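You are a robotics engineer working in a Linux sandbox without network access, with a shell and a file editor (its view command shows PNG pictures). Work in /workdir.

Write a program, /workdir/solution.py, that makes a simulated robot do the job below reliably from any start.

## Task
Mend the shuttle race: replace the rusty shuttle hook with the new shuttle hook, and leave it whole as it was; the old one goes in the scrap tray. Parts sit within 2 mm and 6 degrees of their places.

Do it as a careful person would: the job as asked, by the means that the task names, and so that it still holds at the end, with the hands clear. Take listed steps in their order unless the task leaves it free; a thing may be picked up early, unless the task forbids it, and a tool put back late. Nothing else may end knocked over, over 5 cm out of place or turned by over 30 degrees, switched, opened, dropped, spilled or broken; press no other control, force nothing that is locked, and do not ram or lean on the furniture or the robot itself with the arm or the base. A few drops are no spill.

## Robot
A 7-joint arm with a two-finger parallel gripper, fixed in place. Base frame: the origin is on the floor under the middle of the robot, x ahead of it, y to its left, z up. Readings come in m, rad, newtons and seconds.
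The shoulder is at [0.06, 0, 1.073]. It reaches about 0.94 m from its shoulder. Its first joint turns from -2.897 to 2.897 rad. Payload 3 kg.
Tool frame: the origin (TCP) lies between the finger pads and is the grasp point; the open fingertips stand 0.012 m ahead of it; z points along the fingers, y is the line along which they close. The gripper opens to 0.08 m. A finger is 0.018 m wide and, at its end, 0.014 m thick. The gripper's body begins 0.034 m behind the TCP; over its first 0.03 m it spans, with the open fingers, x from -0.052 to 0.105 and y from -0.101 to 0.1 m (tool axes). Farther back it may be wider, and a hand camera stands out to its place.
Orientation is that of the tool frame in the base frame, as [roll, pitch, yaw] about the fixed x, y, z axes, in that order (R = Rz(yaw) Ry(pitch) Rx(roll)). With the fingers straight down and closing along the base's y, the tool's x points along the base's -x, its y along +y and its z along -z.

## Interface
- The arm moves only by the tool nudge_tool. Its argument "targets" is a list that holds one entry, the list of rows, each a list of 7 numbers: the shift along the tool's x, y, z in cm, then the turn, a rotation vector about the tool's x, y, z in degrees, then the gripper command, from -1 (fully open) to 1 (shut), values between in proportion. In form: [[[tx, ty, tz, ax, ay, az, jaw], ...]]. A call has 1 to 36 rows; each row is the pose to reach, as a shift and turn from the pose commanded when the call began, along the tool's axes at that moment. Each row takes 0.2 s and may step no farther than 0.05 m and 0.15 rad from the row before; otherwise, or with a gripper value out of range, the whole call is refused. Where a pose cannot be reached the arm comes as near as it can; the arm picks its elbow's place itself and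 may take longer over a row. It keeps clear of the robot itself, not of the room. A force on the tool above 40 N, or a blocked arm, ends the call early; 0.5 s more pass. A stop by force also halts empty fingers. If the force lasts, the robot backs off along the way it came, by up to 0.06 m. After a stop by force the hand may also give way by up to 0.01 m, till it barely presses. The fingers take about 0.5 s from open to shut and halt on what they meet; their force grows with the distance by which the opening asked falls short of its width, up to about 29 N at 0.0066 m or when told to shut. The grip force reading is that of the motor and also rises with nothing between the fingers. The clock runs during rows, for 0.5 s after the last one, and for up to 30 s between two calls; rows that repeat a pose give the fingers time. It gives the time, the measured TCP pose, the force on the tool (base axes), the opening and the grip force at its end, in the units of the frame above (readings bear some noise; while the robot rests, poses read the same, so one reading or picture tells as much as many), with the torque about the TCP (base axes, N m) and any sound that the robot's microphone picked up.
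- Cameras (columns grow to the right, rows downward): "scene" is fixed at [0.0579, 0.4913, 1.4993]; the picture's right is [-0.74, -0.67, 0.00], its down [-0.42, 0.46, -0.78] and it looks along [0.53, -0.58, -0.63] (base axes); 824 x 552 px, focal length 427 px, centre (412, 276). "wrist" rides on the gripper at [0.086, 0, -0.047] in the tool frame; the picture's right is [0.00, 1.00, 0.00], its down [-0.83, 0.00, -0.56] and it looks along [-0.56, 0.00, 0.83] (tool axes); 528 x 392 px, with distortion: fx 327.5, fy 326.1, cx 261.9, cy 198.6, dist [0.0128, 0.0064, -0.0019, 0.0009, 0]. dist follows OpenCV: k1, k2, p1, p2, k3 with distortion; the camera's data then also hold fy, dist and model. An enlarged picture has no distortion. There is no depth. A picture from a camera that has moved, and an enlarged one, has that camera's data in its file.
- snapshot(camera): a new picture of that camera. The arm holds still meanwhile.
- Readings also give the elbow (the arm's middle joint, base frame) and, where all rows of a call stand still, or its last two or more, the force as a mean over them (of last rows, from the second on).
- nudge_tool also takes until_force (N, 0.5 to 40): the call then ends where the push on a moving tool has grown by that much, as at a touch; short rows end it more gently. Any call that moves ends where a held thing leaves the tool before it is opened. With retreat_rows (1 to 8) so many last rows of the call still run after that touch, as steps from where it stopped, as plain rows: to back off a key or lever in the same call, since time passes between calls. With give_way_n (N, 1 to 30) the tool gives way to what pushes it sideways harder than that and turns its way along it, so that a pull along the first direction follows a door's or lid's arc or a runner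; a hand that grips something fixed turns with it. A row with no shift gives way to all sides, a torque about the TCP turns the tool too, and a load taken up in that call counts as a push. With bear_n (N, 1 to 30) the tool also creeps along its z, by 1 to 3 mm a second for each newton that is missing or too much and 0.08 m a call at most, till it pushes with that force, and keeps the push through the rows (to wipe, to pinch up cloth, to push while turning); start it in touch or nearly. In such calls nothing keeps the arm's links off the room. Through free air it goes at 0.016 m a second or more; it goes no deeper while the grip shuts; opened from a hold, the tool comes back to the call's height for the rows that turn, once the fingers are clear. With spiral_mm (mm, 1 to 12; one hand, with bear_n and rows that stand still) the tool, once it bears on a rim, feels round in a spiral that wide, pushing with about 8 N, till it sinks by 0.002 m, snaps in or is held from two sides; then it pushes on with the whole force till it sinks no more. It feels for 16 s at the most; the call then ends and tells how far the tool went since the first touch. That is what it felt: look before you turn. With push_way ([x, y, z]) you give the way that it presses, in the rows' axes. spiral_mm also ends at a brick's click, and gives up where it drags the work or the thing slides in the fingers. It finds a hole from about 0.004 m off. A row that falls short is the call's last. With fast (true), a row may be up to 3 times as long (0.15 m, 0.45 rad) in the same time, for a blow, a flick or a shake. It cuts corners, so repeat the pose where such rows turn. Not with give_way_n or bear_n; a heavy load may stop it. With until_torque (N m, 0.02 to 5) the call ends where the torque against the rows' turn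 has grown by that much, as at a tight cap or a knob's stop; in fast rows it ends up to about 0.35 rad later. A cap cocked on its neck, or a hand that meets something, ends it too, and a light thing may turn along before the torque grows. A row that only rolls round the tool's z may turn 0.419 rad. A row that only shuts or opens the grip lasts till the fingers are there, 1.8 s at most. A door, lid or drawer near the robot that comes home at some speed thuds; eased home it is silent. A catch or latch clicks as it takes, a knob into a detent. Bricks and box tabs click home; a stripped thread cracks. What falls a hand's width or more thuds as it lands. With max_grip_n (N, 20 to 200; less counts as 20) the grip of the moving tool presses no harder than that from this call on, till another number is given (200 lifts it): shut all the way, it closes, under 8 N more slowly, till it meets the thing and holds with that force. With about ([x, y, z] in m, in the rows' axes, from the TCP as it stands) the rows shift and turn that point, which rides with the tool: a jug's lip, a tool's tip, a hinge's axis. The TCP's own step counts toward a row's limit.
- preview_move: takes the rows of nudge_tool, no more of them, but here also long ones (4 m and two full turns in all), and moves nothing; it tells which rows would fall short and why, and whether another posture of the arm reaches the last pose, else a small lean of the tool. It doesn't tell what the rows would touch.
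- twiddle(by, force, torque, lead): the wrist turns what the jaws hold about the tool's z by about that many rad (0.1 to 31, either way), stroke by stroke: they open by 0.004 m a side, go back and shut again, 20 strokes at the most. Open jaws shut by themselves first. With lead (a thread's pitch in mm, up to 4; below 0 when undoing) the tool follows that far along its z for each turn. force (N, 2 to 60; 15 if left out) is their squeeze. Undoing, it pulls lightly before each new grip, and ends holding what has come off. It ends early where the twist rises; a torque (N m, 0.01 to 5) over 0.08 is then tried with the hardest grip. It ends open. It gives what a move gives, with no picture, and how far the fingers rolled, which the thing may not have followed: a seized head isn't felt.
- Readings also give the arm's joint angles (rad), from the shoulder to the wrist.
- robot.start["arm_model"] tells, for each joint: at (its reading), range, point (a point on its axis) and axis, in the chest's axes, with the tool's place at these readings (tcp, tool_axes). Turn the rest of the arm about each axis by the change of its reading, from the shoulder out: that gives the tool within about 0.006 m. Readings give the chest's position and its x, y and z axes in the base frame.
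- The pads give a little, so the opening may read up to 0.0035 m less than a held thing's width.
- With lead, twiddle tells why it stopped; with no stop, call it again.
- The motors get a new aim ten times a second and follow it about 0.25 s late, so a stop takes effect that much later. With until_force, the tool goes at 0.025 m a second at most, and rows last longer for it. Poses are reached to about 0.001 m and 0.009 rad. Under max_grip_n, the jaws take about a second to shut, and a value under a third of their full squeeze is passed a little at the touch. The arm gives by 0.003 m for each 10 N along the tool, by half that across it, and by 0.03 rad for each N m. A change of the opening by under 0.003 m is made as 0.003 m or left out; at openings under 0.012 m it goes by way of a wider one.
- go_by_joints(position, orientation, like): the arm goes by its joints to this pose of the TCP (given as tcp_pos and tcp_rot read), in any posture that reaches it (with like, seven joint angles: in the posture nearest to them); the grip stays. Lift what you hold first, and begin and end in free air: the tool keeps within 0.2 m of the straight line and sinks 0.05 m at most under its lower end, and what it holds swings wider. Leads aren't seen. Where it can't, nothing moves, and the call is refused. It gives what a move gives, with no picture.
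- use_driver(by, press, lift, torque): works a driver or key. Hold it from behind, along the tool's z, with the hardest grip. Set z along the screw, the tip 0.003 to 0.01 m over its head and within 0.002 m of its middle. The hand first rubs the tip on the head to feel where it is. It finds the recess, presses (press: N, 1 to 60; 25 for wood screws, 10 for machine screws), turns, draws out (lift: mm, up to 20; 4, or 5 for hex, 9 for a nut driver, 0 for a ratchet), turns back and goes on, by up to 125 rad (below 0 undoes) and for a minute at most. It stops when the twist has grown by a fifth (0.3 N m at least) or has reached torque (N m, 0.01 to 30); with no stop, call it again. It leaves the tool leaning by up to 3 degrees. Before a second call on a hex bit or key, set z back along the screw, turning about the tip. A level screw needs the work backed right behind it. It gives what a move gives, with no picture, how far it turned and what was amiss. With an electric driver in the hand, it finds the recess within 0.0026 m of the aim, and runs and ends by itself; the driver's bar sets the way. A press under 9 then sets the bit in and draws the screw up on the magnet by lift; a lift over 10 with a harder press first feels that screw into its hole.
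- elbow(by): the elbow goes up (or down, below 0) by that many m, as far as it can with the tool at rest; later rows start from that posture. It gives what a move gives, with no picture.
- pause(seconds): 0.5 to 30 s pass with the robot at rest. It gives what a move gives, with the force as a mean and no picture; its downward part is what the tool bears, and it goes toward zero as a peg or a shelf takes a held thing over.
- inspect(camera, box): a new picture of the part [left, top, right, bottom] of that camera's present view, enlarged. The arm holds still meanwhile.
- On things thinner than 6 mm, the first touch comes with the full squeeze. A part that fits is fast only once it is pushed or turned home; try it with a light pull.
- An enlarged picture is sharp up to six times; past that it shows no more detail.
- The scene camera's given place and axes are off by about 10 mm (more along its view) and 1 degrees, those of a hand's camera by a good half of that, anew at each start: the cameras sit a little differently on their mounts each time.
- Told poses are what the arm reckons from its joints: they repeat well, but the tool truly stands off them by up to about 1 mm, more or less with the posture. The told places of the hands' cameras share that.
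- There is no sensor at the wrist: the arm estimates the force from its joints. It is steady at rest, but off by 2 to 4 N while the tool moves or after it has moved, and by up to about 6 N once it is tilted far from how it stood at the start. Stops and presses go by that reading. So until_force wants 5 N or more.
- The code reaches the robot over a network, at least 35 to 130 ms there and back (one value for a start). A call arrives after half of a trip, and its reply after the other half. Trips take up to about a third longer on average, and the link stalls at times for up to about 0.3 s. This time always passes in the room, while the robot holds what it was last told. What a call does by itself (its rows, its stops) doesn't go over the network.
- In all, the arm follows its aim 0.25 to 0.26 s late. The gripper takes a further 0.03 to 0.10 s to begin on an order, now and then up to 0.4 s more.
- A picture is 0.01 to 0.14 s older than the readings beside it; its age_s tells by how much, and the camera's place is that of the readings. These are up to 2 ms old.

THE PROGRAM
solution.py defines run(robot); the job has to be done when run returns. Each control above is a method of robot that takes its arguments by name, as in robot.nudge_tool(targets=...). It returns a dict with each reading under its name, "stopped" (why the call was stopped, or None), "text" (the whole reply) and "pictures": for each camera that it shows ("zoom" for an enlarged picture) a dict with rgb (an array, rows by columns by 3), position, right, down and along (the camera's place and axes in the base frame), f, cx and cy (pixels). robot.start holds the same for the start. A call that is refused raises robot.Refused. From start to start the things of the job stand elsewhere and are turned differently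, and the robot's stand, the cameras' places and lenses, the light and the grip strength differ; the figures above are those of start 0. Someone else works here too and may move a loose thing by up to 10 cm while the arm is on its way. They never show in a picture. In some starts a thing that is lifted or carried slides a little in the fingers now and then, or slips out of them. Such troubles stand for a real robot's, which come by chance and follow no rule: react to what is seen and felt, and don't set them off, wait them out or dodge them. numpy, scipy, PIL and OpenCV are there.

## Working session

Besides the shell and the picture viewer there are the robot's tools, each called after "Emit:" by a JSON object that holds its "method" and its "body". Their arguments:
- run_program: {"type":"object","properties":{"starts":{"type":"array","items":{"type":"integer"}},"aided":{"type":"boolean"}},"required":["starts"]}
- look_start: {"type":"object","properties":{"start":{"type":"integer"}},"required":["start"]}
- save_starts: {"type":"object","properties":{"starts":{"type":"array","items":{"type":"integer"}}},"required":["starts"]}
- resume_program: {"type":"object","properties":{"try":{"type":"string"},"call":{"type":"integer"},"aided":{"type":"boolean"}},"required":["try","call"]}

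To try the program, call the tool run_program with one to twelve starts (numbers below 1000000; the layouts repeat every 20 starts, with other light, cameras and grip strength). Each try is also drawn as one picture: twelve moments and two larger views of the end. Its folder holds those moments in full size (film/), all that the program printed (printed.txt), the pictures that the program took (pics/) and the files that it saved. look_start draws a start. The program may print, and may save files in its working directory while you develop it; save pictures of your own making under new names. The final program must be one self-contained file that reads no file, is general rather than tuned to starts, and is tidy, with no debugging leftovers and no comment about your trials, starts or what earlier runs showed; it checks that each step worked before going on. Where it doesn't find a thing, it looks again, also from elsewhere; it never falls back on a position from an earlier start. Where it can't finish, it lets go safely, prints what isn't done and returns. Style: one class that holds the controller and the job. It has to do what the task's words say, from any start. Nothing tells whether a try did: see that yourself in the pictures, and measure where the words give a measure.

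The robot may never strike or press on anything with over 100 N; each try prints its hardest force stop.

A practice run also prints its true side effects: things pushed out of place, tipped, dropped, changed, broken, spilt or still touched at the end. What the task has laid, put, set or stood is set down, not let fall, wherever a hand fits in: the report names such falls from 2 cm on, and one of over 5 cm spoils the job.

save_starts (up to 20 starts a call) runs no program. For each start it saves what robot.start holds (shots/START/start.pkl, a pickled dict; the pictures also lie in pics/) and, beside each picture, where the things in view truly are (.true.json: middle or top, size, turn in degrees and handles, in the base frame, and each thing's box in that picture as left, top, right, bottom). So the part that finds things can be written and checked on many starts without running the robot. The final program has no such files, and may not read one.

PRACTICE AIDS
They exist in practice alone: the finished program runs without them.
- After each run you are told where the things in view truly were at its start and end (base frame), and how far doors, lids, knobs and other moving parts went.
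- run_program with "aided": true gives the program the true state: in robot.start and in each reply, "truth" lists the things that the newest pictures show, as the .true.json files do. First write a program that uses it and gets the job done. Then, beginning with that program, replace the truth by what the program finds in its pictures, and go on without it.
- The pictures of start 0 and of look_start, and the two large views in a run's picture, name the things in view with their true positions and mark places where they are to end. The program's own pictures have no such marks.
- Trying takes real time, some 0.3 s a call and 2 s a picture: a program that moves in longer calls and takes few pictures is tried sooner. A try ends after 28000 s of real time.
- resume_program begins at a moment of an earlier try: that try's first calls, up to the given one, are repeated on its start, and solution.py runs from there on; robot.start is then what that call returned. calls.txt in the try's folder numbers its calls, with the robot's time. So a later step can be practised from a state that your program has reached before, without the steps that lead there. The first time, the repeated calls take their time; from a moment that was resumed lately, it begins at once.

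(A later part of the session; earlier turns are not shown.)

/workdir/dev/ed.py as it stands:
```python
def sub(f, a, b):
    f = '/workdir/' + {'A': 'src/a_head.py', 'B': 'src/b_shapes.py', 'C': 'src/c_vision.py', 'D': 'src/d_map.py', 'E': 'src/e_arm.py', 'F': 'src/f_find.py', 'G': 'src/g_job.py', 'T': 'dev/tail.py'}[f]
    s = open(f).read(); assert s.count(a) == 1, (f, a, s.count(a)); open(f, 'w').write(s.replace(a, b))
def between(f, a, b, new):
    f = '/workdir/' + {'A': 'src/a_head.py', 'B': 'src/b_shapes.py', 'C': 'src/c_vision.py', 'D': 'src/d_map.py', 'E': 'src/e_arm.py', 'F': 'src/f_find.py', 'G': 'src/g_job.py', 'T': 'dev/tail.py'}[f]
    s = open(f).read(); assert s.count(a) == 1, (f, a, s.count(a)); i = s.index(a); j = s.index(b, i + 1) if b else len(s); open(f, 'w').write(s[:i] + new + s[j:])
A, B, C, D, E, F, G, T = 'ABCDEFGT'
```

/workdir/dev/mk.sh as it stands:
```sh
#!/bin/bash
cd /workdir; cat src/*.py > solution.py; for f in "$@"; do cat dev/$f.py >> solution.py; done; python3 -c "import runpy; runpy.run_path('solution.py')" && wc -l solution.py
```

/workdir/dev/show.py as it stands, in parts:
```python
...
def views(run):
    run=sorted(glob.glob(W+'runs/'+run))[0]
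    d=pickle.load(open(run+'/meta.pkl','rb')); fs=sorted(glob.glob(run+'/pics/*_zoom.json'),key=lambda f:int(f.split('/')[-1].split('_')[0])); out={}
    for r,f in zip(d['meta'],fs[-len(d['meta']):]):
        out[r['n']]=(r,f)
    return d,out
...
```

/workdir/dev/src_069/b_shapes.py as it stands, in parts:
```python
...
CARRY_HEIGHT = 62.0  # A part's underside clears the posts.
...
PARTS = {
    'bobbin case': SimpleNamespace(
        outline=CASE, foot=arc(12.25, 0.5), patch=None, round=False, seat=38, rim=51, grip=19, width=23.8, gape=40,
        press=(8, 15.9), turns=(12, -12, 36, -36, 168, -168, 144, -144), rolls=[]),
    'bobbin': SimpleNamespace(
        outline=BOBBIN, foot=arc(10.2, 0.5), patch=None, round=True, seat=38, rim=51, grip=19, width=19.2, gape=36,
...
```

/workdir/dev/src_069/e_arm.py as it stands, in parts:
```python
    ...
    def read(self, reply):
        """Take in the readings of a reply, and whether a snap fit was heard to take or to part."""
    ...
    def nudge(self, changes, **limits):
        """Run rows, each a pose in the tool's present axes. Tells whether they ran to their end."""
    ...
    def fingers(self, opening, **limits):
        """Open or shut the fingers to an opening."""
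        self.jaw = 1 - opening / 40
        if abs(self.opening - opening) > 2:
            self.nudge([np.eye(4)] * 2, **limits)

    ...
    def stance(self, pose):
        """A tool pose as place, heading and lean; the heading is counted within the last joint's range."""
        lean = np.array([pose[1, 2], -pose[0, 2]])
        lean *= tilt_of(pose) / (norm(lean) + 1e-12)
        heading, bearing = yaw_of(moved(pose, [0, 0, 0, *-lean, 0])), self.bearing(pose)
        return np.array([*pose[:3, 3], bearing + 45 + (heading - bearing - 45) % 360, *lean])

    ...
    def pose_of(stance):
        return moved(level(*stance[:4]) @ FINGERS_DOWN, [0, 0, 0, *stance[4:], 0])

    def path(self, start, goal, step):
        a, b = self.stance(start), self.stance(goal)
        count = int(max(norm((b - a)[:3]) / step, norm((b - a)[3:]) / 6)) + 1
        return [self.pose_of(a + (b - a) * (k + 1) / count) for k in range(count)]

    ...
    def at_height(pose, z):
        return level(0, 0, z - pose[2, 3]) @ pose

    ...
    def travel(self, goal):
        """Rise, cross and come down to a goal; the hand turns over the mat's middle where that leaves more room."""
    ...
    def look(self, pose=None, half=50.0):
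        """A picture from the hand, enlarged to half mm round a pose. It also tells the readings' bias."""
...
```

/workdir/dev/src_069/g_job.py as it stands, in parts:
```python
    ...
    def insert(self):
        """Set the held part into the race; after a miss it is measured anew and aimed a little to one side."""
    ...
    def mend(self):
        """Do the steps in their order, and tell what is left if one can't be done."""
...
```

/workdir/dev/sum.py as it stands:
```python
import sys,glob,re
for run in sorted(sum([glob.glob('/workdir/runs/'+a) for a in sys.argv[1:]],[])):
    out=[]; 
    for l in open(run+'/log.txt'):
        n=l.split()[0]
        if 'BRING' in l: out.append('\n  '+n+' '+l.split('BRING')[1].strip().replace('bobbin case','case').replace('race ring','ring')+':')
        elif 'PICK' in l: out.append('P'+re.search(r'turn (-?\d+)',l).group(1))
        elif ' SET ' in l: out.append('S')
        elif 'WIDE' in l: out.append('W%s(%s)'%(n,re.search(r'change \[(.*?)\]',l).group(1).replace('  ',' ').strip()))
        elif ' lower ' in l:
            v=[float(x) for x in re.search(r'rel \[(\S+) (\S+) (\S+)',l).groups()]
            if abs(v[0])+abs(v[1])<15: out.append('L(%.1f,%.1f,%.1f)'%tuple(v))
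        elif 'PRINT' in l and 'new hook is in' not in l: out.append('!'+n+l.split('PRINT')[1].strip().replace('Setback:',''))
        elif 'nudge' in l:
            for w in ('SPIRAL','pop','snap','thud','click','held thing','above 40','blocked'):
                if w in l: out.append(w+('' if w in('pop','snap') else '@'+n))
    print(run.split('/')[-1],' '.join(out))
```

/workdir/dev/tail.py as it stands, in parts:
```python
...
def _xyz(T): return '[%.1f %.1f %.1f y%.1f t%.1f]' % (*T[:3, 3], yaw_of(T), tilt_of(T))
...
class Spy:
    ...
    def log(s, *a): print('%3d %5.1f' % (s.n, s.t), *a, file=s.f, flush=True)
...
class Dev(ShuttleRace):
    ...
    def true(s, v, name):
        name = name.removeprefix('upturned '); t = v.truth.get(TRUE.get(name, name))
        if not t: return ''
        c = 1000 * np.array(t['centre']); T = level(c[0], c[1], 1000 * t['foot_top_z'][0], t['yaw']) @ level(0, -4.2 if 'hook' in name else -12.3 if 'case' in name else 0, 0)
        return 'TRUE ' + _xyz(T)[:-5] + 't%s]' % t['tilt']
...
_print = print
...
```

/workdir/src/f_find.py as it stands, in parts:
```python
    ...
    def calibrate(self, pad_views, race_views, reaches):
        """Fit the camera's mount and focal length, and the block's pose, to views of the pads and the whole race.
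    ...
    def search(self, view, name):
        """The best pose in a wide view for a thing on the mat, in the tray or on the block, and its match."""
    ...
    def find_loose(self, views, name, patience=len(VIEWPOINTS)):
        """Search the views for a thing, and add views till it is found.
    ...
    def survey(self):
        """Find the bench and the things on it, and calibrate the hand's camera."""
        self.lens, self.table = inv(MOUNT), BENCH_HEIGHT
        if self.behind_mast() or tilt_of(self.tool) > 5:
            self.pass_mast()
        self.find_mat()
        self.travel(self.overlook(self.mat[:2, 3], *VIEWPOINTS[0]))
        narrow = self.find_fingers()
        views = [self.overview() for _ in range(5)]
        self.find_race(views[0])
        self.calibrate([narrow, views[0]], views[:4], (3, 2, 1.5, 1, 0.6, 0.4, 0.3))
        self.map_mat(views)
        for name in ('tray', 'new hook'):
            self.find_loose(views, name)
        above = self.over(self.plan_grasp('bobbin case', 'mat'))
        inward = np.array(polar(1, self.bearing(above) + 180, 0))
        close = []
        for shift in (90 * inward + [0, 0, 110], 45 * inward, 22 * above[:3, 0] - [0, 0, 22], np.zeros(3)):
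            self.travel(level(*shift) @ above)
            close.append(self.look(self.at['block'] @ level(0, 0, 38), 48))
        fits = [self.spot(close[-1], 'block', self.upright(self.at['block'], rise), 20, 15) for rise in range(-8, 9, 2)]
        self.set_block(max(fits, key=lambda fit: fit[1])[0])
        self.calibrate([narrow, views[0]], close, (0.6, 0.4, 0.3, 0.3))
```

```bash
cd /workdir; cut -c1-170 runs/070_start5025/log.txt | grep -v -E '  look|nudge' | tail -16
```

```text
 15  12.8  spot 9 new hook 10 [103.2 813.1 815.2 y-43.7 t0.0] m 0.58 rel [12.9 0.5 36.0 y-139.4 t0.0] TRUE [67.7 668.0 777.0 y61.0 t0]
 15  12.8  spot 9 new hook 15 [105.4 807.1 820.2 y27.0 t0.0] m 0.58 rel [6.7 -1.2 41.0 y-68.7 t0.0] TRUE [67.7 668.0 777.0 y61.0 t0]
 23  26.0  spot 23 block 20 [100.7 803.1 771.5 y95.8 t0.0] m 0.34 rel [3.1 3.9 -7.6 y0.1 t0.0] TRUE [105.0 801.0 777.0 y96.0 t0]
 23  26.0  spot 23 block 20 [102.5 802.6 773.3 y94.9 t0.0] m 0.34 rel [2.4 2.1 -5.9 y-0.8 t0.0] TRUE [105.0 801.0 777.0 y96.0 t0]
 23  26.0  spot 23 block 20 [103.5 800.8 775.7 y95.8 t0.0] m 0.43 rel [0.5 1.4 -3.5 y0.1 t0.0] TRUE [105.0 801.0 777.0 y96.0 t0]
 23  26.0  spot 23 block 20 [105.8 800.4 777.7 y95.7 t0.1] m 0.71 rel [-0.1 -0.9 -1.5 y0.1 t0.1] TRUE [105.0 801.0 777.0 y96.0 t0]
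 23  26.0  spot 23 block 20 [105.9 800.3 777.8 y95.8 t0.0] m 0.70 rel [-0.1 -1.0 -1.4 y0.1 t0.0] TRUE [105.0 801.0 777.0 y96.0 t0]
 23  26.0  spot 23 block 20 [108.0 798.9 780.6 y95.8 t0.1] m 0.36 rel [-1.8 -2.9 1.5 y0.1 t0.1] TRUE [105.0 801.0 777.0 y96.0 t0]
 23  26.0  spot 23 block 20 [110.2 797.8 782.9 y96.6 t0.0] m 0.29 rel [-3.1 -5.0 3.7 y0.9 t0.0] TRUE [105.0 801.0 777.0 y96.0 t0]
 23  26.0  spot 23 block 20 [110.5 802.2 784.9 y96.4 t0.0] m 0.25 rel [1.2 -5.7 5.8 y0.7 t0.0] TRUE [105.0 801.0 777.0 y96.0 t0]
 23  26.0  spot 23 block 20 [112.4 802.7 786.9 y95.6 t0.0] m 0.24 rel [1.6 -7.7 7.7 y-0.1 t0.0] TRUE [105.0 801.0 777.0 y96.0 t0]
 23  26.0  spot 17 block 10 [105.6 800.8 778.6 y95.7 t0.2] m 0.69 rel [0.4 0.2 0.9 y-0.0 t0.1] TRUE [105.0 801.0 777.0 y96.0 t0]
 23  26.0  spot 19 block 10 [105.2 800.2 778.5 y95.8 t0.1] m 0.64 rel [-0.1 0.6 0.8 y0.0 t0.1] TRUE [105.0 801.0 777.0 y96.0 t0]
 23  26.0  spot 21 block 10 [105.7 800.7 778.4 y95.8 t0.1] m 0.70 rel [0.3 0.0 0.7 y0.0 t0.0] TRUE [105.0 801.0 777.0 y96.0 t0]
 23  26.0  spot 23 block 10 [105.8 800.4 777.7 y95.7 t0.1] m 0.71 rel [0.0 0.0 -0.0 y0.0 t0.1] TRUE [105.0 801.0 777.0 y96.0 t0]
 23  26.0  CAL [-3.59  5.48 10.59] [ 0.47 -0.13  0.37] f 0.09 [105.8 800.4 778.1 y95.8 t0.1] TRUE [105.0 801.0 777.0 y96.0 t0]
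```

```bash
cd /workdir; python3 - <<'E'
import sys; sys.path.insert(0,'dev')
from ed import *
sub(F,"""        for name in ('tray', 'new hook'):
            self.find_loose(views, name)
        above =""","""        above =""")
sub(F,"""        self.calibrate([narrow, views[0]], close, (0.6, 0.4, 0.3, 0.3))
""","""        self.calibrate([narrow, views[0]], close, (0.6, 0.4, 0.3, 0.3))
        for name in ('tray', 'new hook'):
            self.find_loose(views, name)
""")
E
grep -n -E 'SET rusty' runs/067_start5012/log.txt; cat > dev/e21.py <<'E'

def run(robot):
    r = robot.nudge_tool(targets=[[[0, 0, 0, 0, 0, 0, -0.5]] * 3]); robot.pause(seconds=1.0)
    robot.nudge_tool(targets=[[[0, 0, -3, 0, 0, 0, -0.5]] * 3])
    _print(robot.start['tcp_pos'], r.get('heard'))
E
dev/mk.sh tail e21
```

```text
159: 96 120.0 SET rusty hook [90.1 652.3 780.4 y81.2 t0.0] room 13.5 reach 118.2
1442 solution.py
```

Emit:
{"method": "resume_program", "body": {"try": "067_start5012", "call": 96, "aided": true}}

```text
start 5012: the program ran to its end; ended at 125 s after 3 calls; force stops 0; side effects: none; picture: runs/071_start5012/film.png
truly, at the start (base frame, m): race block middle [0.199, 0.78, 0.804], turned 82.0 degrees; new shuttle hook middle [0.212, 0.616, 0.784], turned 93.0 degrees; race ring middle [0.199, 0.78, 0.816], turned 82.0 degrees; bobbin case middle [0.187, 0.782, 0.823], turned 82.0 degrees; rusty shuttle hook middle [0.195, 0.78, 0.82], turned 82.0 degrees; race scrap top [0.09, 0.653, 0.781], turned -80.0 degrees; lid middle [-0.17, 0.565, 0.844], turned -90.0 degrees; small jar middle [-0.17, 0.565, 0.811], turned -90.0 degrees; thread spool middle [-0.054, 0.568, 0.809], turned -9.0 degrees; thread spool middle [-0.054, 0.616, 0.809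], turned -171.0 degrees; thread spool middle [-0.006, 0.616, 0.809], turned -88.0 degrees; button middle [-0.144, 0.637, 0.777], turned -87.0 degrees; button middle [-0.18, 0.638, 0.777], turned -40.0 degrees; thread spool middle [-0.054, 0.664, 0.809], turned -127.0 degrees
truly, at the end (base frame, m): race block middle [0.199, 0.78, 0.804], turned 82.0 degrees; new shuttle hook middle [0.212, 0.616, 0.784], turned 93.0 degrees; green bobbin middle [0.251, 0.696, 0.783], turned 82.0 degrees; race ring middle [0.115, 0.566, 0.782], turned 82.0 degrees; bobbin case middle [0.103, 0.761, 0.785], turned 83.0 degrees; rusty shuttle hook middle [0.084, 0.655, 0.788], turned 81.0 degrees; race scrap top [0.09, 0.653, 0.781], turned -80.0 degrees; scrap tray middle [0.09, 0.653, 0.787], turned -80.0 degrees; thread spool middle [-0.006, 0.664, 0.809], turned -136.0 degrees; thread spool middle [-0.006, 0.616, 0.809], turned -88.0 degrees; thread spool middle [-0.006, 0.712, 0.809], turned 18.0 degrees; spool rack middle [-0.03, 0.64, 0.798], turned -90.0 degrees; thread spool middle [-0.054, 0.664, 0.809], turned -127.0 degrees; thread spool middle [-0.054, 0.616, 0.809], turned -171.0 degrees; thread spool middle [-0.054, 0.712, 0.809], turned 135.0 degrees; thread spool middle [-0.054, 0.568, 0.809], turned -9.0 degrees
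[0.0909, 0.6535, 0.8576] None
```

```bash
cd /workdir; cat > dev/stress.py <<'E'

import random
class Stress(Dev):
    def bring(s, name, place):
        s.due = random.random() < 0.6; Dev.bring(s, name, place)
    def hover(s, pose):
        if s.due:
            s.due = False; name = s.held
            goal = s.at_height(pose, s.table + CARRY_HEIGHT) @ inv(s.grip)
            a, b = s.stance(s.tool), s.stance(goal); share = random.random()
            s.travel(s.pose_of(a + share * (b - a)))
            s.held = None; s.at[name] = s.tool @ s.grip; s.jaw = 1 - (PARTS[name].width + 8) / 40
            s.nudge([np.eye(4)] * 5)
            s.fingers(80); v = s.look(); s.log('PRINT DROP', name, '%.2f' % share, 'rel', _xyz(inv(s.at['block']) @ s.at[name]), s.true(v, name))
            raise RuntimeError('dropped')
        return Dev.hover(s, pose)
def run(robot):
    spy = Spy(robot); s = Stress(spy); t0 = _time.time()
    def say(*a, **k):
        if 'file' in k: return _print(*a, **k)
        spy.log('PRINT', *a)
        if 'Setback' not in a[0]: _print(*a)
    globals()['print'] = say
    try: s.mend()
    except Exception: spy.log(traceback.format_exc()); _print(traceback.format_exc()[-600:])
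    pickle.dump(dict(meta=s.meta, mat=s.mat, free=s.free, tall=s.tall, lens=s.lens, table=s.table), open('meta.pkl', 'wb'))
E
dev/mk.sh tail stress
```

```text
1463 solution.py
```

Emit:
{"method": "run_program", "body": {"starts": [400,401,402,403,404,405,406,407], "aided": true}}

```text
start 400: the program ran to its end; ended at 751 s after 523 calls; force stops 0; side effects: none; picture: runs/072_start400/film.png
truly, at the start (base frame, m): race block middle [0.713, 0.443, 0.804], turned 74.0 degrees; new shuttle hook middle [0.785, 0.524, 0.784], turned 152.0 degrees; race ring middle [0.713, 0.443, 0.816], turned 74.0 degrees; bobbin case middle [0.701, 0.446, 0.823], turned 74.0 degrees; race scrap top [0.636, 0.325, 0.781], turned -72.0 degrees; scrap tray middle [0.636, 0.325, 0.787], turned -72.0 degrees; thread spool middle [0.434, 0.511, 0.809], turned -54.0 degrees; thread spool middle [0.502, 0.511, 0.809], turned -133.0 degrees; thread spool middle [0.468, 0.545, 0.809], turned 144.0 degrees; thread spool middle [0.536, 0.545, 0.809], turned 179.0 degrees; spool rack middle [0.502, 0.545, 0.798], turned -135.0 degrees
truly, at the end (base frame, m): race block middle [0.702, 0.431, 0.808], turned 74.0 degrees; new shuttle hook middle [0.555, 0.374, 0.784], turned 77.0 degrees; green bobbin middle [0.625, 0.44, 0.783], turned 74.0 degrees; race ring middle [0.647, 0.497, 0.782], turned 100.0 degrees; bobbin case middle [0.55, 0.422, 0.785], turned 89.0 degrees; rusty shuttle hook middle [0.633, 0.326, 0.788], turned 74.0 degrees; race scrap top [0.636, 0.325, 0.781], turned -72.0 degrees; scrap tray middle [0.636, 0.325, 0.787], turned -72.0 degrees; thread spool middle [0.502, 0.511, 0.809], turned -133.0 degrees; thread spool middle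 [0.536, 0.545, 0.809], turned 179.0 degrees; thread spool middle [0.434, 0.511, 0.809], turned -54.0 degrees; thread spool middle [0.468, 0.545, 0.809], turned 144.0 degrees; thread spool middle [0.57, 0.579, 0.809], turned -27.0 degrees; thread spool middle [0.502, 0.579, 0.809], turned -172.0 degrees; spool rack middle [0.502, 0.545, 0.798], turned -135.0 degrees; thread spool middle [0.536, 0.612, 0.809], turned 90.0 degrees
Stopped: the new hook does not come to rest in its place. Not done: new hook to the race, race ring to the race, bobbin to the race, bobbin case to the race

start 401: the program ran to its end; ended at 477 s after 352 calls; force stops 0; side effects: none; picture: runs/072_start401/film.png
truly, at the start (base frame, m): race block middle [0.093, 0.782, 0.804], turned 59.0 degrees; new shuttle hook middle [0.093, 0.669, 0.784], turned 36.0 degrees; race ring middle [0.093, 0.782, 0.816], turned 59.0 degrees; bobbin case middle [0.082, 0.788, 0.823], turned 59.0 degrees; rusty shuttle hook middle [0.089, 0.784, 0.82], turned 59.0 degrees; race scrap top [0.06, 0.583, 0.781], turned 90.0 degrees; lid middle [-0.22, 0.565, 0.844], turned -90.0 degrees; thread spool middle [-0.104, 0.568, 0.809], turned -9.0 degrees; small jar middle [-0.22, 0.565, 0.811], turned -90.0 degrees; thread spool middle [-0.104, 0.616, 0.809], turned -171.0 degrees; thread spool middle [-0.056, 0.616, 0.809], turned -88.0 degrees; thread spool middle [-0.104, 0.664, 0.809], turned -127.0 degrees; thread spool middle [-0.056, 0.664, 0.809], turned -136.0 degrees; spool rack middle [-0.08, 0.64, 0.798], turned -90.0 degrees; button middle [-0.194, 0.637, 0.777], turned -87.0 degrees; button middle [-0.23, 0.638, 0.777], turned -40.0 degrees
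truly, at the end (base frame, m): race block middle [0.093, 0.782, 0.804], turned 59.0 degrees; new shuttle hook middle [0.089, 0.784, 0.82], turned 58.0 degrees; race ring middle [0.093, 0.782, 0.816], turned 62.0 degrees; bobbin case middle [0.082, 0.788, 0.823], turned 58.0 degrees; rusty shuttle hook middle [0.054, 0.583, 0.788], turned 70.0 degrees; race scrap top [0.06, 0.583, 0.781], turned 90.0 degrees; scrap tray middle [0.06, 0.583, 0.787], turned 90.0 degrees; thread spool middle [-0.056, 0.616, 0.809], turned -88.0 degrees; thread spool middle [-0.056, 0.664, 0.809], turned -136.0 degrees; thread spool middle [-0.056, 0.712, 0.809], turned 18.0 degrees; thread spool middle [-0.104, 0.616, 0.809], turned -171.0 degrees; thread spool middle [-0.104, 0.568, 0.809], turned -9.0 degrees; thread spool middle [-0.104, 0.664, 0.809], turned -127.0 degrees; spool rack middle [-0.08, 0.64, 0.798], turned -90.0 degrees; thread spool middle [-0.104, 0.712, 0.809], turned 135.0 degrees; lid middle [-0.22, 0.565, 0.844], turned -90.0 degrees
The new hook is in, the race is whole again and the rusty hook lies in the scrap tray.

start 402: the program ran to its end; ended at 667 s after 444 calls; force stops 0; side effects: none; picture: runs/072_start402/film.png
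truly, at the start (base frame, m): race block middle [0.023, 0.701, 0.804], turned 99.0 degrees; new shuttle hook middle [0.018, 0.822, 0.784], turned -125.0 degrees; race ring middle [0.023, 0.701, 0.816], turned 99.0 degrees; bobbin case middle [0.011, 0.699, 0.823], turned 99.0 degrees; rusty shuttle hook middle [0.019, 0.7, 0.82], turned 99.0 degrees; race scrap top [0.069, 0.567, 0.781], turned 148.0 degrees; scrap tray middle [0.069, 0.567, 0.787], turned 148.0 degrees; thread spool middle [-0.106, 0.616, 0.809], turned -88.0 degrees; thread spool middle [-0.154, 0.568, 0.809], turned -9.0 degrees; thread spool middle [-0.106, 0.664, 0.809], turned -136.0 degrees; thread spool middle [-0.154, 0.616, 0.809], turned -171.0 degrees; thread spool middle [-0.106, 0.712, 0.809], turned 18.0 degrees; spool rack middle [-0.13, 0.64, 0.798], turned -90.0 degrees
truly, at the end (base frame, m): race block middle [0.023, 0.703, 0.804], turned 99.0 degrees; new shuttle hook middle [0.019, 0.702, 0.82], turned 100.0 degrees; race ring middle [0.023, 0.703, 0.816], turned -3.0 degrees; bobbin case middle [0.011, 0.701, 0.823], turned 99.0 degrees; rusty shuttle hook middle [0.064, 0.565, 0.788], turned 100.0 degrees; race scrap top [0.069, 0.567, 0.781], turned 148.0 degrees; scrap tray middle [0.069, 0.567, 0.787], turned 148.0 degrees; thread spool middle [-0.106, 0.616, 0.809], turned -88.0 degrees; thread spool middle [-0.106, 0.664, 0.809], turned -136.0 degrees; thread spool middle [-0.106, 0.712, 0.809], turned 18.0 degrees; thread spool middle [-0.154, 0.568, 0.809], turned -9.0 degrees; thread spool middle [-0.154, 0.616, 0.809], turned -171.0 degrees; thread spool middle [-0.154, 0.664, 0.809], turned -127.0 degrees; spool rack middle [-0.13, 0.64, 0.798], turned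 -90.0 degrees; thread spool middle [-0.154, 0.712, 0.809], turned 135.0 degrees; lid middle [-0.27, 0.565, 0.844], turned -90.0 degrees
The new hook is in, the race is whole again and the rusty hook lies in the scrap tray.

start 403: the program ran to its end; ended at 552 s after 358 calls; force stops 0; side effects: none; picture: runs/072_start403/film.png
truly, at the start (base frame, m): race block middle [0.186, 0.732, 0.804], turned 56.0 degrees; new shuttle hook middle [0.233, 0.495, 0.784], turned -91.0 degrees; race ring middle [0.186, 0.732, 0.816], turned 56.0 degrees; bobbin case middle [0.175, 0.739, 0.823], turned 56.0 degrees; rusty shuttle hook middle [0.182, 0.734, 0.82], turned 56.0 degrees; race scrap top [0.177, 0.569, 0.781], turned 0.0 degrees; lid middle [-0.17, 0.515, 0.844], turned -90.0 degrees; thread spool middle [-0.054, 0.518, 0.809], turned -9.0 degrees; thread spool middle [-0.054, 0.566, 0.809], turned -171.0 degrees; thread spool middle [-0.006, 0.566, 0.809], turned -88.0 degrees; thread spool middle [-0.054, 0.614, 0.809], turned -127.0 degrees; thread spool middle [-0.006, 0.614, 0.809], turned -136.0 degrees; small jar middle [-0.17, 0.515, 0.811], turned -90.0 degrees; spool rack middle [-0.03, 0.59, 0.798], turned -90.0 degrees; thread spool middle [-0.054, 0.662, 0.809], turned 135.0 degrees; thread spool middle [-0.006, 0.662, 0.809], turned 18.0 degrees
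truly, at the end (base frame, m): race block middle [0.186, 0.732, 0.804], turned 56.0 degrees; new shuttle hook middle [0.182, 0.734, 0.82], turned 59.0 degrees; race ring middle [0.186, 0.732, 0.816], turned 14.0 degrees; bobbin case middle [0.175, 0.738, 0.823], turned 57.0 degrees; rusty shuttle hook middle [0.171, 0.569, 0.788], turned 57.0 degrees; race scrap top [0.177, 0.569, 0.781], turned 0.0 degrees; scrap tray middle [0.177, 0.569, 0.787], turned 0.0 degrees; thread spool middle [-0.006, 0.566, 0.809], turned -88.0 degrees; thread spool middle [-0.006, 0.614, 0.809], turned -136.0 degrees; thread spool middle [-0.006, 0.662, 0.809], turned 18.0 degrees; thread spool middle [-0.054, 0.518, 0.809], turned -9.0 degrees; thread spool middle [-0.054, 0.566, 0.809], turned -171.0 degrees; thread spool middle [-0.054, 0.614, 0.809], turned -127.0 degrees; spool rack middle [-0.03, 0.59, 0.798], turned -90.0 degrees; thread spool middle [-0.054, 0.662, 0.809], turned 135.0 degrees; lid middle [-0.17, 0.515, 0.844], turned -90.0 degrees
The new hook is in, the race is whole again and the rusty hook lies in the scrap tray.

start 404: the program ran to its end; ended at 1780 s after 449 calls; force stops 0; side effects: none; picture: runs/072_start404/film.png
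truly, at the start (base frame, m): race block middle [0.165, 0.789, 0.804], turned 112.0 degrees; new shuttle hook middle [0.219, 0.667, 0.784], turned -26.0 degrees; race ring middle [0.165, 0.789, 0.816], turned 112.0 degrees; bobbin case middle [0.153, 0.785, 0.823], turned 112.0 degrees; rusty shuttle hook middle [0.161, 0.788, 0.82], turned 112.0 degrees; race scrap top [0.11, 0.633, 0.781], turned 90.0 degrees; lid middle [-0.17, 0.615, 0.844], turned -90.0 degrees; small jar middle [-0.17, 0.615, 0.811], turned -90.0 degrees; thread spool middle [-0.054, 0.618, 0.809], turned -9.0 degrees; thread spool middle [-0.054, 0.666, 0.809], turned -171.0 degrees; button middle [-0.18, 0.688, 0.777], turned -40.0 degrees; button middle [-0.144, 0.687, 0.777], turned -87.0 degrees; thread spool middle [-0.006, 0.666, 0.809], turned -88.0 degrees; thread spool middle [-0.054, 0.714, 0.809], turned -127.0 degrees; button middle [-0.142, 0.721, 0.777], turned -76.0 degrees; button middle [-0.182, 0.725, 0.777], turned -67.0 degrees
truly, at the end (base frame, m): race block middle [0.165, 0.789, 0.804], turned 112.0 degrees; new shuttle hook middle [0.219, 0.667, 0.784], turned -26.0 degrees; green bobbin middle [0.247, 0.741, 0.783], turned -42.0 degrees; race ring middle [0.188, 0.617, 0.782], turned 138.0 degrees; bobbin case middle [0.089, 0.728, 0.785], turned 110.0 degrees; rusty shuttle hook middle [0.12, 0.621, 0.79], turned -92.0 degrees; race scrap top [0.11, 0.633, 0.781], turned 90.0 degrees; scrap tray middle [0.11, 0.633, 0.787], turned 90.0 degrees; thread spool middle [-0.006, 0.666, 0.809], turned -88.0 degrees; thread spool middle [-0.006, 0.714, 0.809], turned -136.0 degrees; thread spool middle [-0.054, 0.618, 0.809], turned -9.0 degrees; thread spool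 middle [-0.006, 0.762, 0.809], turned 18.0 degrees; thread spool middle [-0.054, 0.666, 0.809], turned -171.0 degrees; thread spool middle [-0.054, 0.714, 0.809], turned -127.0 degrees; spool rack middle [-0.03, 0.69, 0.798], turned -90.0 degrees; thread spool middle [-0.054, 0.762, 0.809], turned 135.0 degrees
Stopped: the rusty hook is not where it was. Not done: rusty hook to the tray, new hook to the race, race ring to the race, bobbin to the race, bobbin case to the race

start 405: the program ran to its end; ended at 929 s after 547 calls; force stops 0; side effects: bead jar was pushed out of place; button was pushed out of place; picture: runs/072_start405/film.png
truly, at the start (base frame, m): race block middle [0.105, 0.801, 0.804], turned 96.0 degrees; new shuttle hook middle [0.064, 0.67, 0.784], turned 61.0 degrees; race ring middle [0.105, 0.801, 0.816], turned 96.0 degrees; bobbin case middle [0.092, 0.8, 0.823], turned 96.0 degrees; rusty shuttle hook middle [0.101, 0.801, 0.82], turned 96.0 degrees; race scrap top [0.101, 0.567, 0.781], turned -170.0 degrees; thread spool middle [-0.104, 0.568, 0.809], turned -9.0 degrees; lid middle [-0.22, 0.565, 0.844], turned -90.0 degrees; thread spool middle [-0.104, 0.616, 0.809], turned -171.0 degrees; thread spool middle [-0.056, 0.616, 0.809], turned -88.0 degrees; small jar middle [-0.22, 0.565, 0.811], turned -90.0 degrees; thread spool middle [-0.104, 0.664, 0.809], turned -127.0 degrees; thread spool middle [-0.056, 0.664, 0.809], turned -136.0 degrees; spool rack middle [-0.08, 0.64, 0.798], turned -90.0 degrees; scrap tray middle [0.101, 0.567, 0.787], turned -170.0 degrees; button middle [-0.194, 0.637, 0.777], turned -87.0 degrees
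truly, at the end (base frame, m): race block middle [0.105, 0.801, 0.804], turned 96.0 degrees; new shuttle hook middle [0.1, 0.8, 0.82], turned 97.0 degrees; green bobbin middle [0.212, 0.701, 0.787], turned -64.0 degrees; race ring middle [0.105, 0.801, 0.816], turned -24.0 degrees; bobbin case middle [0.163, 0.732, 0.785], turned 96.0 degrees; rusty shuttle hook middle [0.098, 0.567, 0.788], turned 85.0 degrees; race scrap top [0.101, 0.568, 0.781], turned -171.0 degrees; scrap tray middle [0.101, 0.568, 0.787], turned -171.0 degrees; button middle [0.059, 0.641, 0.779], turned 3.0 degrees; thread spool middle [-0.056, 0.616, 0.809], turned -88.0 degrees; thread spool middle [-0.056, 0.664, 0.809], turned -136.0 degrees; thread spool middle [-0.056, 0.712, 0.809], turned 18.0 degrees; thread spool middle [-0.104, 0.568, 0.809], turned -9.0 degrees; thread spool middle [-0.104, 0.616, 0.809], turned -171.0 degrees; thread spool middle [-0.104, 0.664, 0.809], turned -127.0 degrees; spool rack middle [-0.08, 0.64, 0.798], turned -90.0 degrees
Stopped: the fingers met something over the bobbin. Not done: bobbin to the race, bobbin case to the race

start 406: the program ran to its end; ended at 328 s after 184 calls; force stops 0; side effects: none; picture: runs/072_start406/film.png
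truly, at the start (base frame, m): race block middle [0.006, 0.767, 0.804], turned 100.0 degrees; new shuttle hook middle [0.09, 0.544, 0.784], turned 151.0 degrees; race ring middle [0.006, 0.767, 0.816], turned 100.0 degrees; bobbin case middle [-0.006, 0.765, 0.823], turned 100.0 degrees; rusty shuttle hook middle [0.002, 0.766, 0.82], turned 100.0 degrees; race scrap top [-0.006, 0.612, 0.781], turned 123.0 degrees; scrap tray middle [-0.006, 0.612, 0.787], turned 123.0 degrees; thread spool middle [-0.156, 0.616, 0.809], turned -88.0 degrees
truly, at the end (base frame, m): race block middle [0.006, 0.767, 0.804], turned 100.0 degrees; new shuttle hook middle [0.09, 0.544, 0.784], turned 151.0 degrees; green bobbin middle [0.014, 0.769, 0.827], turned 100.0 degrees; race ring middle [0.006, 0.767, 0.816], turned 100.0 degrees; bobbin case middle [0.068, 0.694, 0.785], turned 100.0 degrees; rusty shuttle hook middle [0.002, 0.766, 0.82], turned 101.0 degrees; race scrap top [-0.006, 0.612, 0.781], turned 123.0 degrees; scrap tray middle [-0.006, 0.612, 0.787], turned 123.0 degrees; thread spool middle [-0.156, 0.616, 0.809], turned -88.0 degrees; thread spool middle [-0.156, 0.664, 0.809], turned -136.0 degrees; thread spool middle [-0.156, 0.712, 0.809], turned 18.0 degrees; thread spool middle [-0.204, 0.568, 0.809], turned -9.0 degrees; thread spool middle [-0.204, 0.616, 0.809], turned -171.0 degrees; thread spool middle [-0.204, 0.664, 0.809], turned -127.0 degrees; spool rack middle [-0.18, 0.64, 0.798], turned -90.0 degrees; thread spool middle [-0.204, 0.712, 0.809], turned 135.0 degrees
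Stopped: the bobbin is not where it was. Not done: bobbin to the mat, race ring to the mat, rusty hook to the tray, new hook to the race, race ring to the race, bobbin to the race, bobbin case to the race

start 407: the program ran to its end; ended at 331 s after 185 calls; force stops 0; side effects: none; picture: runs/072_start407/film.png
truly, at the start (base frame, m): race block middle [0.192, 0.776, 0.804], turned 86.0 degrees; new shuttle hook middle [0.281, 0.677, 0.784], turned -54.0 degrees; race ring middle [0.192, 0.776, 0.816], turned 86.0 degrees; bobbin case middle [0.179, 0.777, 0.823], turned 86.0 degrees; rusty shuttle hook middle [0.187, 0.776, 0.82], turned 86.0 degrees; race scrap top [0.177, 0.651, 0.781], turned 158.0 degrees
truly, at the end (base frame, m): race block middle [0.192, 0.776, 0.804], turned 86.0 degrees; new shuttle hook middle [0.253, 0.749, 0.782], turned -97.0 degrees; green bobbin middle [0.251, 0.599, 0.783], turned 7.0 degrees; race ring middle [0.291, 0.616, 0.782], turned -96.0 degrees; bobbin case middle [0.273, 0.747, 0.785], turned 51.0 degrees; rusty shuttle hook middle [0.173, 0.655, 0.788], turned 86.0 degrees; race scrap top [0.177, 0.651, 0.781], turned 158.0 degrees; scrap tray middle [0.177, 0.651, 0.787], turned 158.0 degrees; thread spool middle [0.044, 0.666, 0.809], turned -88.0 degrees; thread spool middle [0.044, 0.714, 0.809], turned -136.0 degrees; thread spool middle [-0.004, 0.618, 0.809], turned -9.0 degrees; thread spool middle [-0.004, 0.666, 0.809], turned -171.0 degrees; thread spool middle [0.044, 0.762, 0.809], turned 18.0 degrees; thread spool middle [-0.004, 0.714, 0.809], turned -127.0 degrees; spool rack middle [0.02, 0.69, 0.798], turned -90.0 degrees; thread spool middle [-0.004, 0.762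, 0.809], turned 135.0 degrees
Stopped: there is no room on the mat for the upturned new hook. Not done: new hook to the race, race ring to the race, bobbin to the race, bobbin case to the race
```

```bash
cd /workdir; python3 dev/sum.py '072*' | grep -E 'start|!' | sed -E 's/![0-9]+ dropped\.//g; s/TRUE \[[^y]*y[^ ]* /[/g; s/ y-?[0-9.]+ t[0-9.]+\]/]/g; s/the (bobbin case|race ring|new hook|rusty hook|bobbin) //g' | cut -c1-330
```

```text
072_start400 
  23 case mat: P-12 pop !36DROP bobbin case 0.53 rel [-19.1 44.1 62.1] [t52]  P171 S 
  86 ring mat: P-30 pop !100DROP race ring 0.92 rel [43.4 82.2 63.2] [t0]  
  134 new hook race: !148 the race block is not where it was. P-44 W171(0. 0. 0.) S P-20 !186 the race block is not where it was. S P20 L(-0.5,-0.5,9.0) L(0.3,-1.1,9.2) L(0.6,-1.9,8.6) !242 the race block is not where it was. S P-40 !270 the race block is not where it was. S P-0 !300 the race block is not where it was. S P-20 !3
072_start401 
  23 case mat: P-12 pop !38DROP bobbin case 0.06 rel [0.5 -5.5 61.0] [t31]  P10 S 
  103 rusty hook tray: P-0 !116DROP rusty hook 0.07 rel [-13.1 -5.0 62.2] [t12]  P-70 W136(-0.11 -0.06 0.01) S 
  144 new hook race: P-0 !156DROP new hook 0.51 rel [-48.4 -31.4 61.9] [t0]  P-20 L(0.1,-0.6,4.1) W186(0.01 -0.04 -0.01) W190(-0.  0.  0.03) L(0.2,-0.7,4.1) W196(-0.08 -0.06 -0.01) L(1.1,-0.9,4.3) W204(-0.26 -0.01 0.22) L(-0.5,-0.1,-0.0) 
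  209 ring race: P-30 !224DROP race ring 0.31 rel [-82.2 -123.0 61.0] [t0]  P30 L(0.3,0.0,1.1) snap 
  258 bobbin race: P18 !272DROP bobbin 0.90 rel [-3.4 -14.7 62.1] [t0]  P-54 L(-0.0,-0.4,-0.1) 
  307 case race: P-12 !320DROP bobbin case 0.13 rel [9.7 -101.8 60.3] [t0]  P12 L(0.4,-0.0,1.1) snap
072_start402 
  23 case mat: P-12 pop !37DROP bobbin case 0.73 rel [-8.9 -67.6 61.3] [t26]  P10 S 
  81 ring mat: P30 !96 does not come off. P-30 !117 does not come off. P-30 !138 does not come off. P-150 !159 does not come off. P30 !180 does not come off. P-10 !201 does not come off. P10 !222 does not come off. P-30 pop S 
  268 new hook race: P-52 !283DROP new hook 0.50 rel [72.4 -65.2 64.4] [t0]  P-20 L(0.0,-0.4,0.4) 
  308 ring race: P-30 !322DROP race ring 0.96 rel [-3.1 -3.7 61.7] [t25]  P-153 S P30 L(-0.4,-0.4,1.4) snap 
  377 bobbin race: P18 !390DROP bobbin 0.56 rel [9.9 -33.3 60.6] [t180]  P-18 L(-0.0,0.3,-0.0) 
072_start403 
  23 case mat: P-12 pop !36DROP bobbin case 0.13 rel [-5.0 -12.0 62.0] [t17]  P-35 S 
  63 bobbin mat: P-18 !78DROP bobbin 0.13 rel [-4.0 11.1 61.9] [t0]  P-54 S 
  148 new hook race: P-0 !163DROP new hook 0.63 rel [-65.0 -60.9 61.5] [t34]  P-10 L(0.2,-0.5,0.2) 
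  192 ring race: P-30 !209DROP race ring 0.34 rel [-14.2 62.7 60.8] [t48]  P-38 W238(-0.37 -0.15 -1.51) S P-50 L(-0.0,0.3,1.0) snap 
  295 case race: P-12 !309DROP bobbin case 0.90 rel [-3.5 -8.8 62.1] [t17]  P-35 S P12 L(1.7,0.6,11.1) SPIRAL@347 snap
072_start404 
  41 bobbin mat: P-18 !56DROP bobbin 0.09 rel [-7.4 -5.8 61.3] [t37]  P-166 S 
  102 rusty hook tray: P-0 !115DROP rusty hook 0.73 rel [-94.4 80.1 62.0] [t132]  !152 was not found. !165 is not where it was. !191 is not where it was. !232 was not found. !275 is not where it was. !288 is not where it was. !326 is not where it was. !369 is not where it was. !402 is not where it was. !413 is not where it was. 
072_start405 
  41 bobbin mat: P-18 !56DROP bobbin 0.40 rel [-44.8 -33.9 62.3] [t0]  P-54 S 
  80 ring mat: P30 pop !97DROP race ring 0.09 rel [-15.0 -7.3 62.6] [t26]  P-171 S 
  128 rusty hook tray: P-0 !144DROP rusty hook 0.56 rel [-130.7 12.8 61.6] [t0]  P-30 W160(-0.09 -0.01 -0.16) S 
  168 new hook race: P-0 !182DROP new hook 0.19 rel [-104.6 41.9 61.4] [t0]  P-20 L(1.1,-1.6,4.3) L(0.8,-1.7,4.2) L(0.4,-1.4,4.1) L(0.2,-0.3,0.3) 
  258 bobbin race: P-18 !273DROP bobbin 0.14 rel [-92.1 -71.8 62.4] [t90]  P-162 !302 the fingers missed the bobbin. P18 !349 the fingers missed the bobbin. !357 is not where it was. P54 !376 the fingers missed the bobbin. P-18 !403 the fingers missed the bobbin. P18 !432 the fingers missed the bobbin. P-18 !461 the fingers miss
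072_start406 
  42 bobbin mat: P-18 !55DROP bobbin 0.04 rel [0.7 -3.5 61.6] [t57]  !62 is not where it was. !74 is not where it was. !86 is not where it was. !98 is not where it was. !110 is not where it was. !122 is not where it was. !134 is not where it was. !146 is not where it was. !158 is not where it was. !170 is not where it was. !182 
072_start407 
  42 bobbin mat: P-18 !57DROP bobbin 0.22 rel [-38.2 -12.3 62.1] [t11]  P-162 S 
  83 ring mat: P-30 pop !98DROP race ring 0.28 rel [-43.5 -31.4 61.7] [t36]  P-90 S 
  147 new hook race: P30 !160DROP new hook 0.46 rel [-52.7 -49.9 62.3] [t153]  P-12 !180 there is no room on the mat for the upturned new hook. !180 there is no room on the mat for the upturned new hook. !180 there is no room on the mat for the upturned new hook. !180 there is no room on the mat for the upturned new hook. !180 t
```

```bash
cd /workdir; cut -c1-175 runs/072_start402/log.txt | grep -v -E '  look' | awk '$1>=84 && $1<=98' | cut -c1-165; echo ...; cut -c1-165 runs/072_start402/log.txt | grep -v -E '  look' | awk '$1>=236 && $1<=241'; echo; grep -v -E '  look' runs/072_start400/log.txt | awk '$1>=134 && $1<=149' | cut -c1-165
```

```text
 84 125.8    nudge 2 [ 0.    0.    0.    0.    0.    0.   -0.85]  -> [ 23.  701.  869.9] F [1.8, 1.1, -0.7] w 73.9  
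 85 126.8    nudge 2 [-0.05 -0.49 29.54  0.05  0.22  0.08 -0.85]  -> [ 22.3 701.6 840.5] F [0.9, 1.0, 0.9] w 73.9  
 86 128.4    nudge 5 [ 0.05  0.43 16.14  0.05  0.22  0.08 -0.85] feel -> [ 22.  700.9 823.8] F [2.1, 1.8, 1.4] w 73.9  
 87 130.5    nudge 2 [0. 0. 0. 0. 0. 0. 1.]  -> [ 22.8 700.9 823.6] F [1.4, 3.6, 1.4] w 56.8  
 88 130.5  hold 88  race ring grip [-0.17 -0.05 13.25] change [ 0.04 -0.05  0.24] [0.   0.05 0.  ] m 0.75 [22.4 700.5 810.7 y99.8 t0.0] TRUE [23.0 701.0 811.0 y100.0
 89 132.4    nudge 6 [ 0.03  0.03 -8.5   0.    0.    0.    1.  ]  -> [ 22.7 700.3 825.9] F [2.4, 0.9, -16.4] w 56.6  
 90 133.7    nudge 3 [-0.03 -0.05  8.5   0.    0.    0.    1.  ]  -> [ 23.2 701.1 823.8] F [4.3, -3.6, -4.6] w 56.6  
 91 135.5    nudge 6 [ 0.04  0.03 -8.5   0.    0.    0.    1.  ]  -> [ 22.5 700.5 826.8] F [0.7, 0.7, -16.6] w 56.6  
 92 136.7    nudge 3 [-0.03 -0.03  8.5   0.    0.    0.    1.  ]  -> [ 22.7 700.8 823.9] F [1.2, -5.0, -4.9] w 56.6  
 93 138.5    nudge 6 [ 0.04  0.01 -8.5   0.    0.    0.    1.  ]  -> [ 22.9 700.8 827.4] F [0.8, 0.7, -16.3] w 56.6  
 94 139.7    nudge 3 [-0.03 -0.03  8.5   0.    0.    0.    1.  ]  -> [ 23.1 701.1 823.7] F [2.6, -4.4, -4.6] w 56.6  
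 95 141.3    nudge 2 [ 0.    0.    0.    0.    0.    0.   -0.85]  -> [ 23.1 701.3 823.9] F [1.0, 0.5, 0.6] w 73.6  
 96 142.9    nudge 5 [  0.22   0.07 -45.     0.    -0.     0.    -0.85]  -> [ 22.6 700.5 869. ] F [1.4, -0.2, -0.2] w 73.6  
 96 142.9 PRINT Setback: the race ring does not come off.
 96 142.9 RECOVER race ring
 97 144.5    nudge 5 [  0.22   0.07 -45.     0.    -0.     0.    -0.85]  -> [ 22.8 701.1 913.9] F [1.8, -0.2, 0.9] w 73.6  
 98 145.7    nudge 2 [ 0.  0.  0.  0.  0.  0. -1.]  -> [ 22.8 701.2 913.9] F [1.8, -0.2, 1.0] w 79.8  
...
236 360.3    nudge 6 [ 0.04 -0.02 -8.5   0.    0.    0.    1.  ]  -> [ 23.7 703.  832.3] F [-0.6, 2.7, 1.1] w 56.6  pop
237 361.8    nudge 4 [  0.1   -0.07 -19.75   0.     0.     0.     1.  ]  -> [ 23.7 703.4 851.7] F [0.8, 0.9, -0.4] w 56.6  
238 362.7    nudge 1 [ 0.   -0.   -0.35 -0.   -0.    0.    1.  ]  -> [ 23.7 703.4 852.6] F [1.2, 0.7, -0.2] w 56.6  
239 365.3    nudge 10 [126.26  19.77   1.11  -0.38  -0.02  59.89   1.  ]  -> [134.8 639.6 851.7] F [0.8, 2.6, -1.4] w 56.6  
240 366.1    nudge 1 [-0.3   0.17 -0.34  0.12  0.01  0.19  1.  ]  -> [134.1 640.4 851.3] F [0.3, 2.0, -1.4] w 56.6  
241 366.1  hold 241  race ring grip [-0.63 -0.01 13.37] change [-0.07  0.01 -0.01] [-0.   -0.04 -0.  ] m 0.74 [133.5 640.5 837.9 y38.9 t0.1] TRUE [134.0 642.0 838.0 
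241 366.1 SET race ring [134.0 640.0 776.5 y39.2 t0.0] room 10.9 reach 129.8

134 212.0  spot 134 rusty hook 20 [640.2 323.9 780.2 y74.0 t0.0] m 0.76  TRUE [637.0 324.8 781.0 y74.0 t0]
134 212.0 BRING new hook race
135 215.1    nudge 9 [  77.28 -232.37   -1.24    8.93   41.36  -23.73    0.55]  -> [778.8 525.8 863.8] F [0.6, 0.4, -0.3] w 18.4  
136 215.1  spot 136 new hook 20 [789.9 527.7 776.2 y152.8 t0.0] m 0.74  TRUE [787.0 527.7 777.0 y152.0 t0]
136 215.1 SLIDE [715.4 441.3 775.8 y73.4 t0.0] -> [703.1 431.0 775.8 y73.4 t0.0]
137 217.8    nudge 8 [-54.61  74.79 -54.39   2.1  -41.85  -5.31   0.55]  -> [713.2 440.8 867.8] F [0.7, -0.7, -0.1] w 18.4  
138 217.8  spot 138 block 20 [715.3 442.4 775.5 y73.6 t0.0] m 0.70 rel [1.1 0.4 -0.3 y0.1 t0.0] TRUE [713.0 443.0 777.0 y73.0 t0]
139 219.6    nudge 2 [ 0.    0.    0.    0.    0.    0.   -0.85]  -> [713.4 440.6 867.4] F [0.5, -0.4, 1.3] w 74.2  
140 220.5    nudge 2 [ 0.64 -2.42 27.49 -0.1  -0.01  0.25 -0.85]  -> [713.6 442.9 841. ] F [-0.7, -1.3, 1.3] w 74.2  
141 222.1    nudge 5 [-0.1  -0.22 17.09 -0.21 -0.01  0.25 -0.85] feel -> [713.6 443.1 822.8] F [-0.1, 0.3, 1.6] w 74.2  
142 224.3    nudge 2 [0. 0. 0. 0. 0. 0. 1.]  -> [713.7 442.7 822.9] F [-0.5, -2.2, 1.3] w 51.8  
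143 226.2    nudge 7 [ -0.02   0.07 -10.     0.     0.     0.     1.  ]  -> [713.1 442.9 826.5] F [-0.6, -0.6, -15.3] w 51.5  
144 228.0    nudge 6 [-13.94   8.63  -1.57  -0.02   0.03   0.26   1.  ]  -> [702.5 431.7 834. ] F [0.5, -1.2, -15.2] w 51.5  
145 229.8    nudge 10 [ 0.03 -0.1  14.83  0.    0.    0.    1.  ] feel -> [702.4 431.9 829.7] F [1.2, -0.3, -13.1] w 51.5 stopped in row 6: the force on the tool cha
146 231.2    nudge 2 [ 0.    0.    0.    0.    0.    0.   -0.85]  -> [702.2 432.1 830.4] F [0.5, 0.6, 0.3] w 73.6  
147 232.8    nudge 5 [  0.22   0.34 -45.     0.    -0.     0.    -0.85]  -> [702.3 431.8 875.1] F [-0.4, -0.6, -0.3] w 73.6  
148 232.8  spot 148 block 20 [703.4 431.1 776.0 y74.0 t0.0] m 0.40 rel [0.2 -0.3 0.3 y0.6 t0.0] TRUE [703.0 432.0 777.0 y73.0 t5]
148 232.8 PRINT Setback: the race block is not where it was.
148 232.8 RECOVER new hook
149 234.7    nudge 5 [  0.16   0.25 -45.     0.    -0.     0.    -0.85]  -> [702.3 431.7 920.2] F [0.3, -0.1, 0.0] w 73.6  
```

```bash
cd /workdir; python3 - <<'E'
import glob,re
n=0
for f in sorted(glob.glob('runs/*/log.txt')):
    if int(f[5:8])<39: continue
    L=open(f).read().split('\n'); name=None; seq=[]; out=[]
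    for i,l in enumerate(L):
        if 'PICK' in l:
            if seq and len(seq)>1: out.append((name,seq))
            name=l.split('PICK')[1].split('[')[0].strip()+' '+re.search(r'turn (-?\d+)',l).group(1); seq=[]
        m=re.search(r'nudge 6 \[\s*\S+\s+\S+\s+-8.5 .*F \[(.*?)\]',l)
        if m and name:
            n+= 'ring' in name and not seq
            seq.append(m.group(1).split(', ')[2]+('P' if 'pop' in l else ''))
    if seq and len(seq)>1: out.append((name,seq))
    out=[o for o in out if any(float(x.rstrip('P'))<-9 for x in o[1])]
    if out: print(f[5:-8],out)
print(n)
E
grep -v -E '  look' runs/072_start402/log.txt | awk '$1>=231 && $1<=236' | cut -c1-150; grep -c pop runs/0[4-7]*/log.txt | grep -c -v ':0'
```

```text
056_start232 [('race ring -30', ['-14.3', '-15.1', '-14.1'])]
072_start402 [('race ring 30', ['-16.4', '-16.6', '-16.3']), ('race ring -30', ['-17.0', '-17.2', '-17.6']), ('race ring -30', ['-16.8', '-17.4', '-17.9']), ('race ring -150', ['-16.6', '-17.4', '-17.2']), ('race ring 30', ['-15.6', '-15.8', '-16.2']), ('race ring -10', ['-14.8', '-15.2', '-14.6']), ('race ring 10', ['-16.8', '-16.4', '-15.9'])]
206
231 354.0    nudge 2 [ 0.    0.    0.    0.    0.    0.   -0.85]  -> [ 22.5 703.3 869.6] F [1.0, 2.0, 1.2] w 73.6  
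232 355.1    nudge 2 [ 0.85 -0.11 29.61  0.1   0.08  0.02 -0.85]  -> [ 23.2 702.8 839.9] F [-0.6, 2.0, 2.0] w 73.6  
233 356.5    nudge 4 [ 0.08 -0.27 15.91 -0.13  0.31 -0.1  -0.85] feel -> [ 23.7 703.  823.8] F [-1.6, 2.4, 0.8] w 73.6  
234 358.4    nudge 2 [0. 0. 0. 0. 0. 0. 1.]  -> [ 23.4 703.2 824.2] F [-1.8, 1.3, 0.8] w 56.8  
235 358.4  hold 235  race ring grip [-0.55 -0.02 13.38] change [-0.18 -0.02 -0.24] [-0.01  0.07 -0.  ] m 0.76 [22.7 703.0 810.6 y99.1 t0.2] TRUE [23.0
236 360.3    nudge 6 [ 0.04 -0.02 -8.5   0.    0.    0.    1.  ]  -> [ 23.7 703.  832.3] F [-0.6, 2.7, 1.1] w 56.6  pop
76
```

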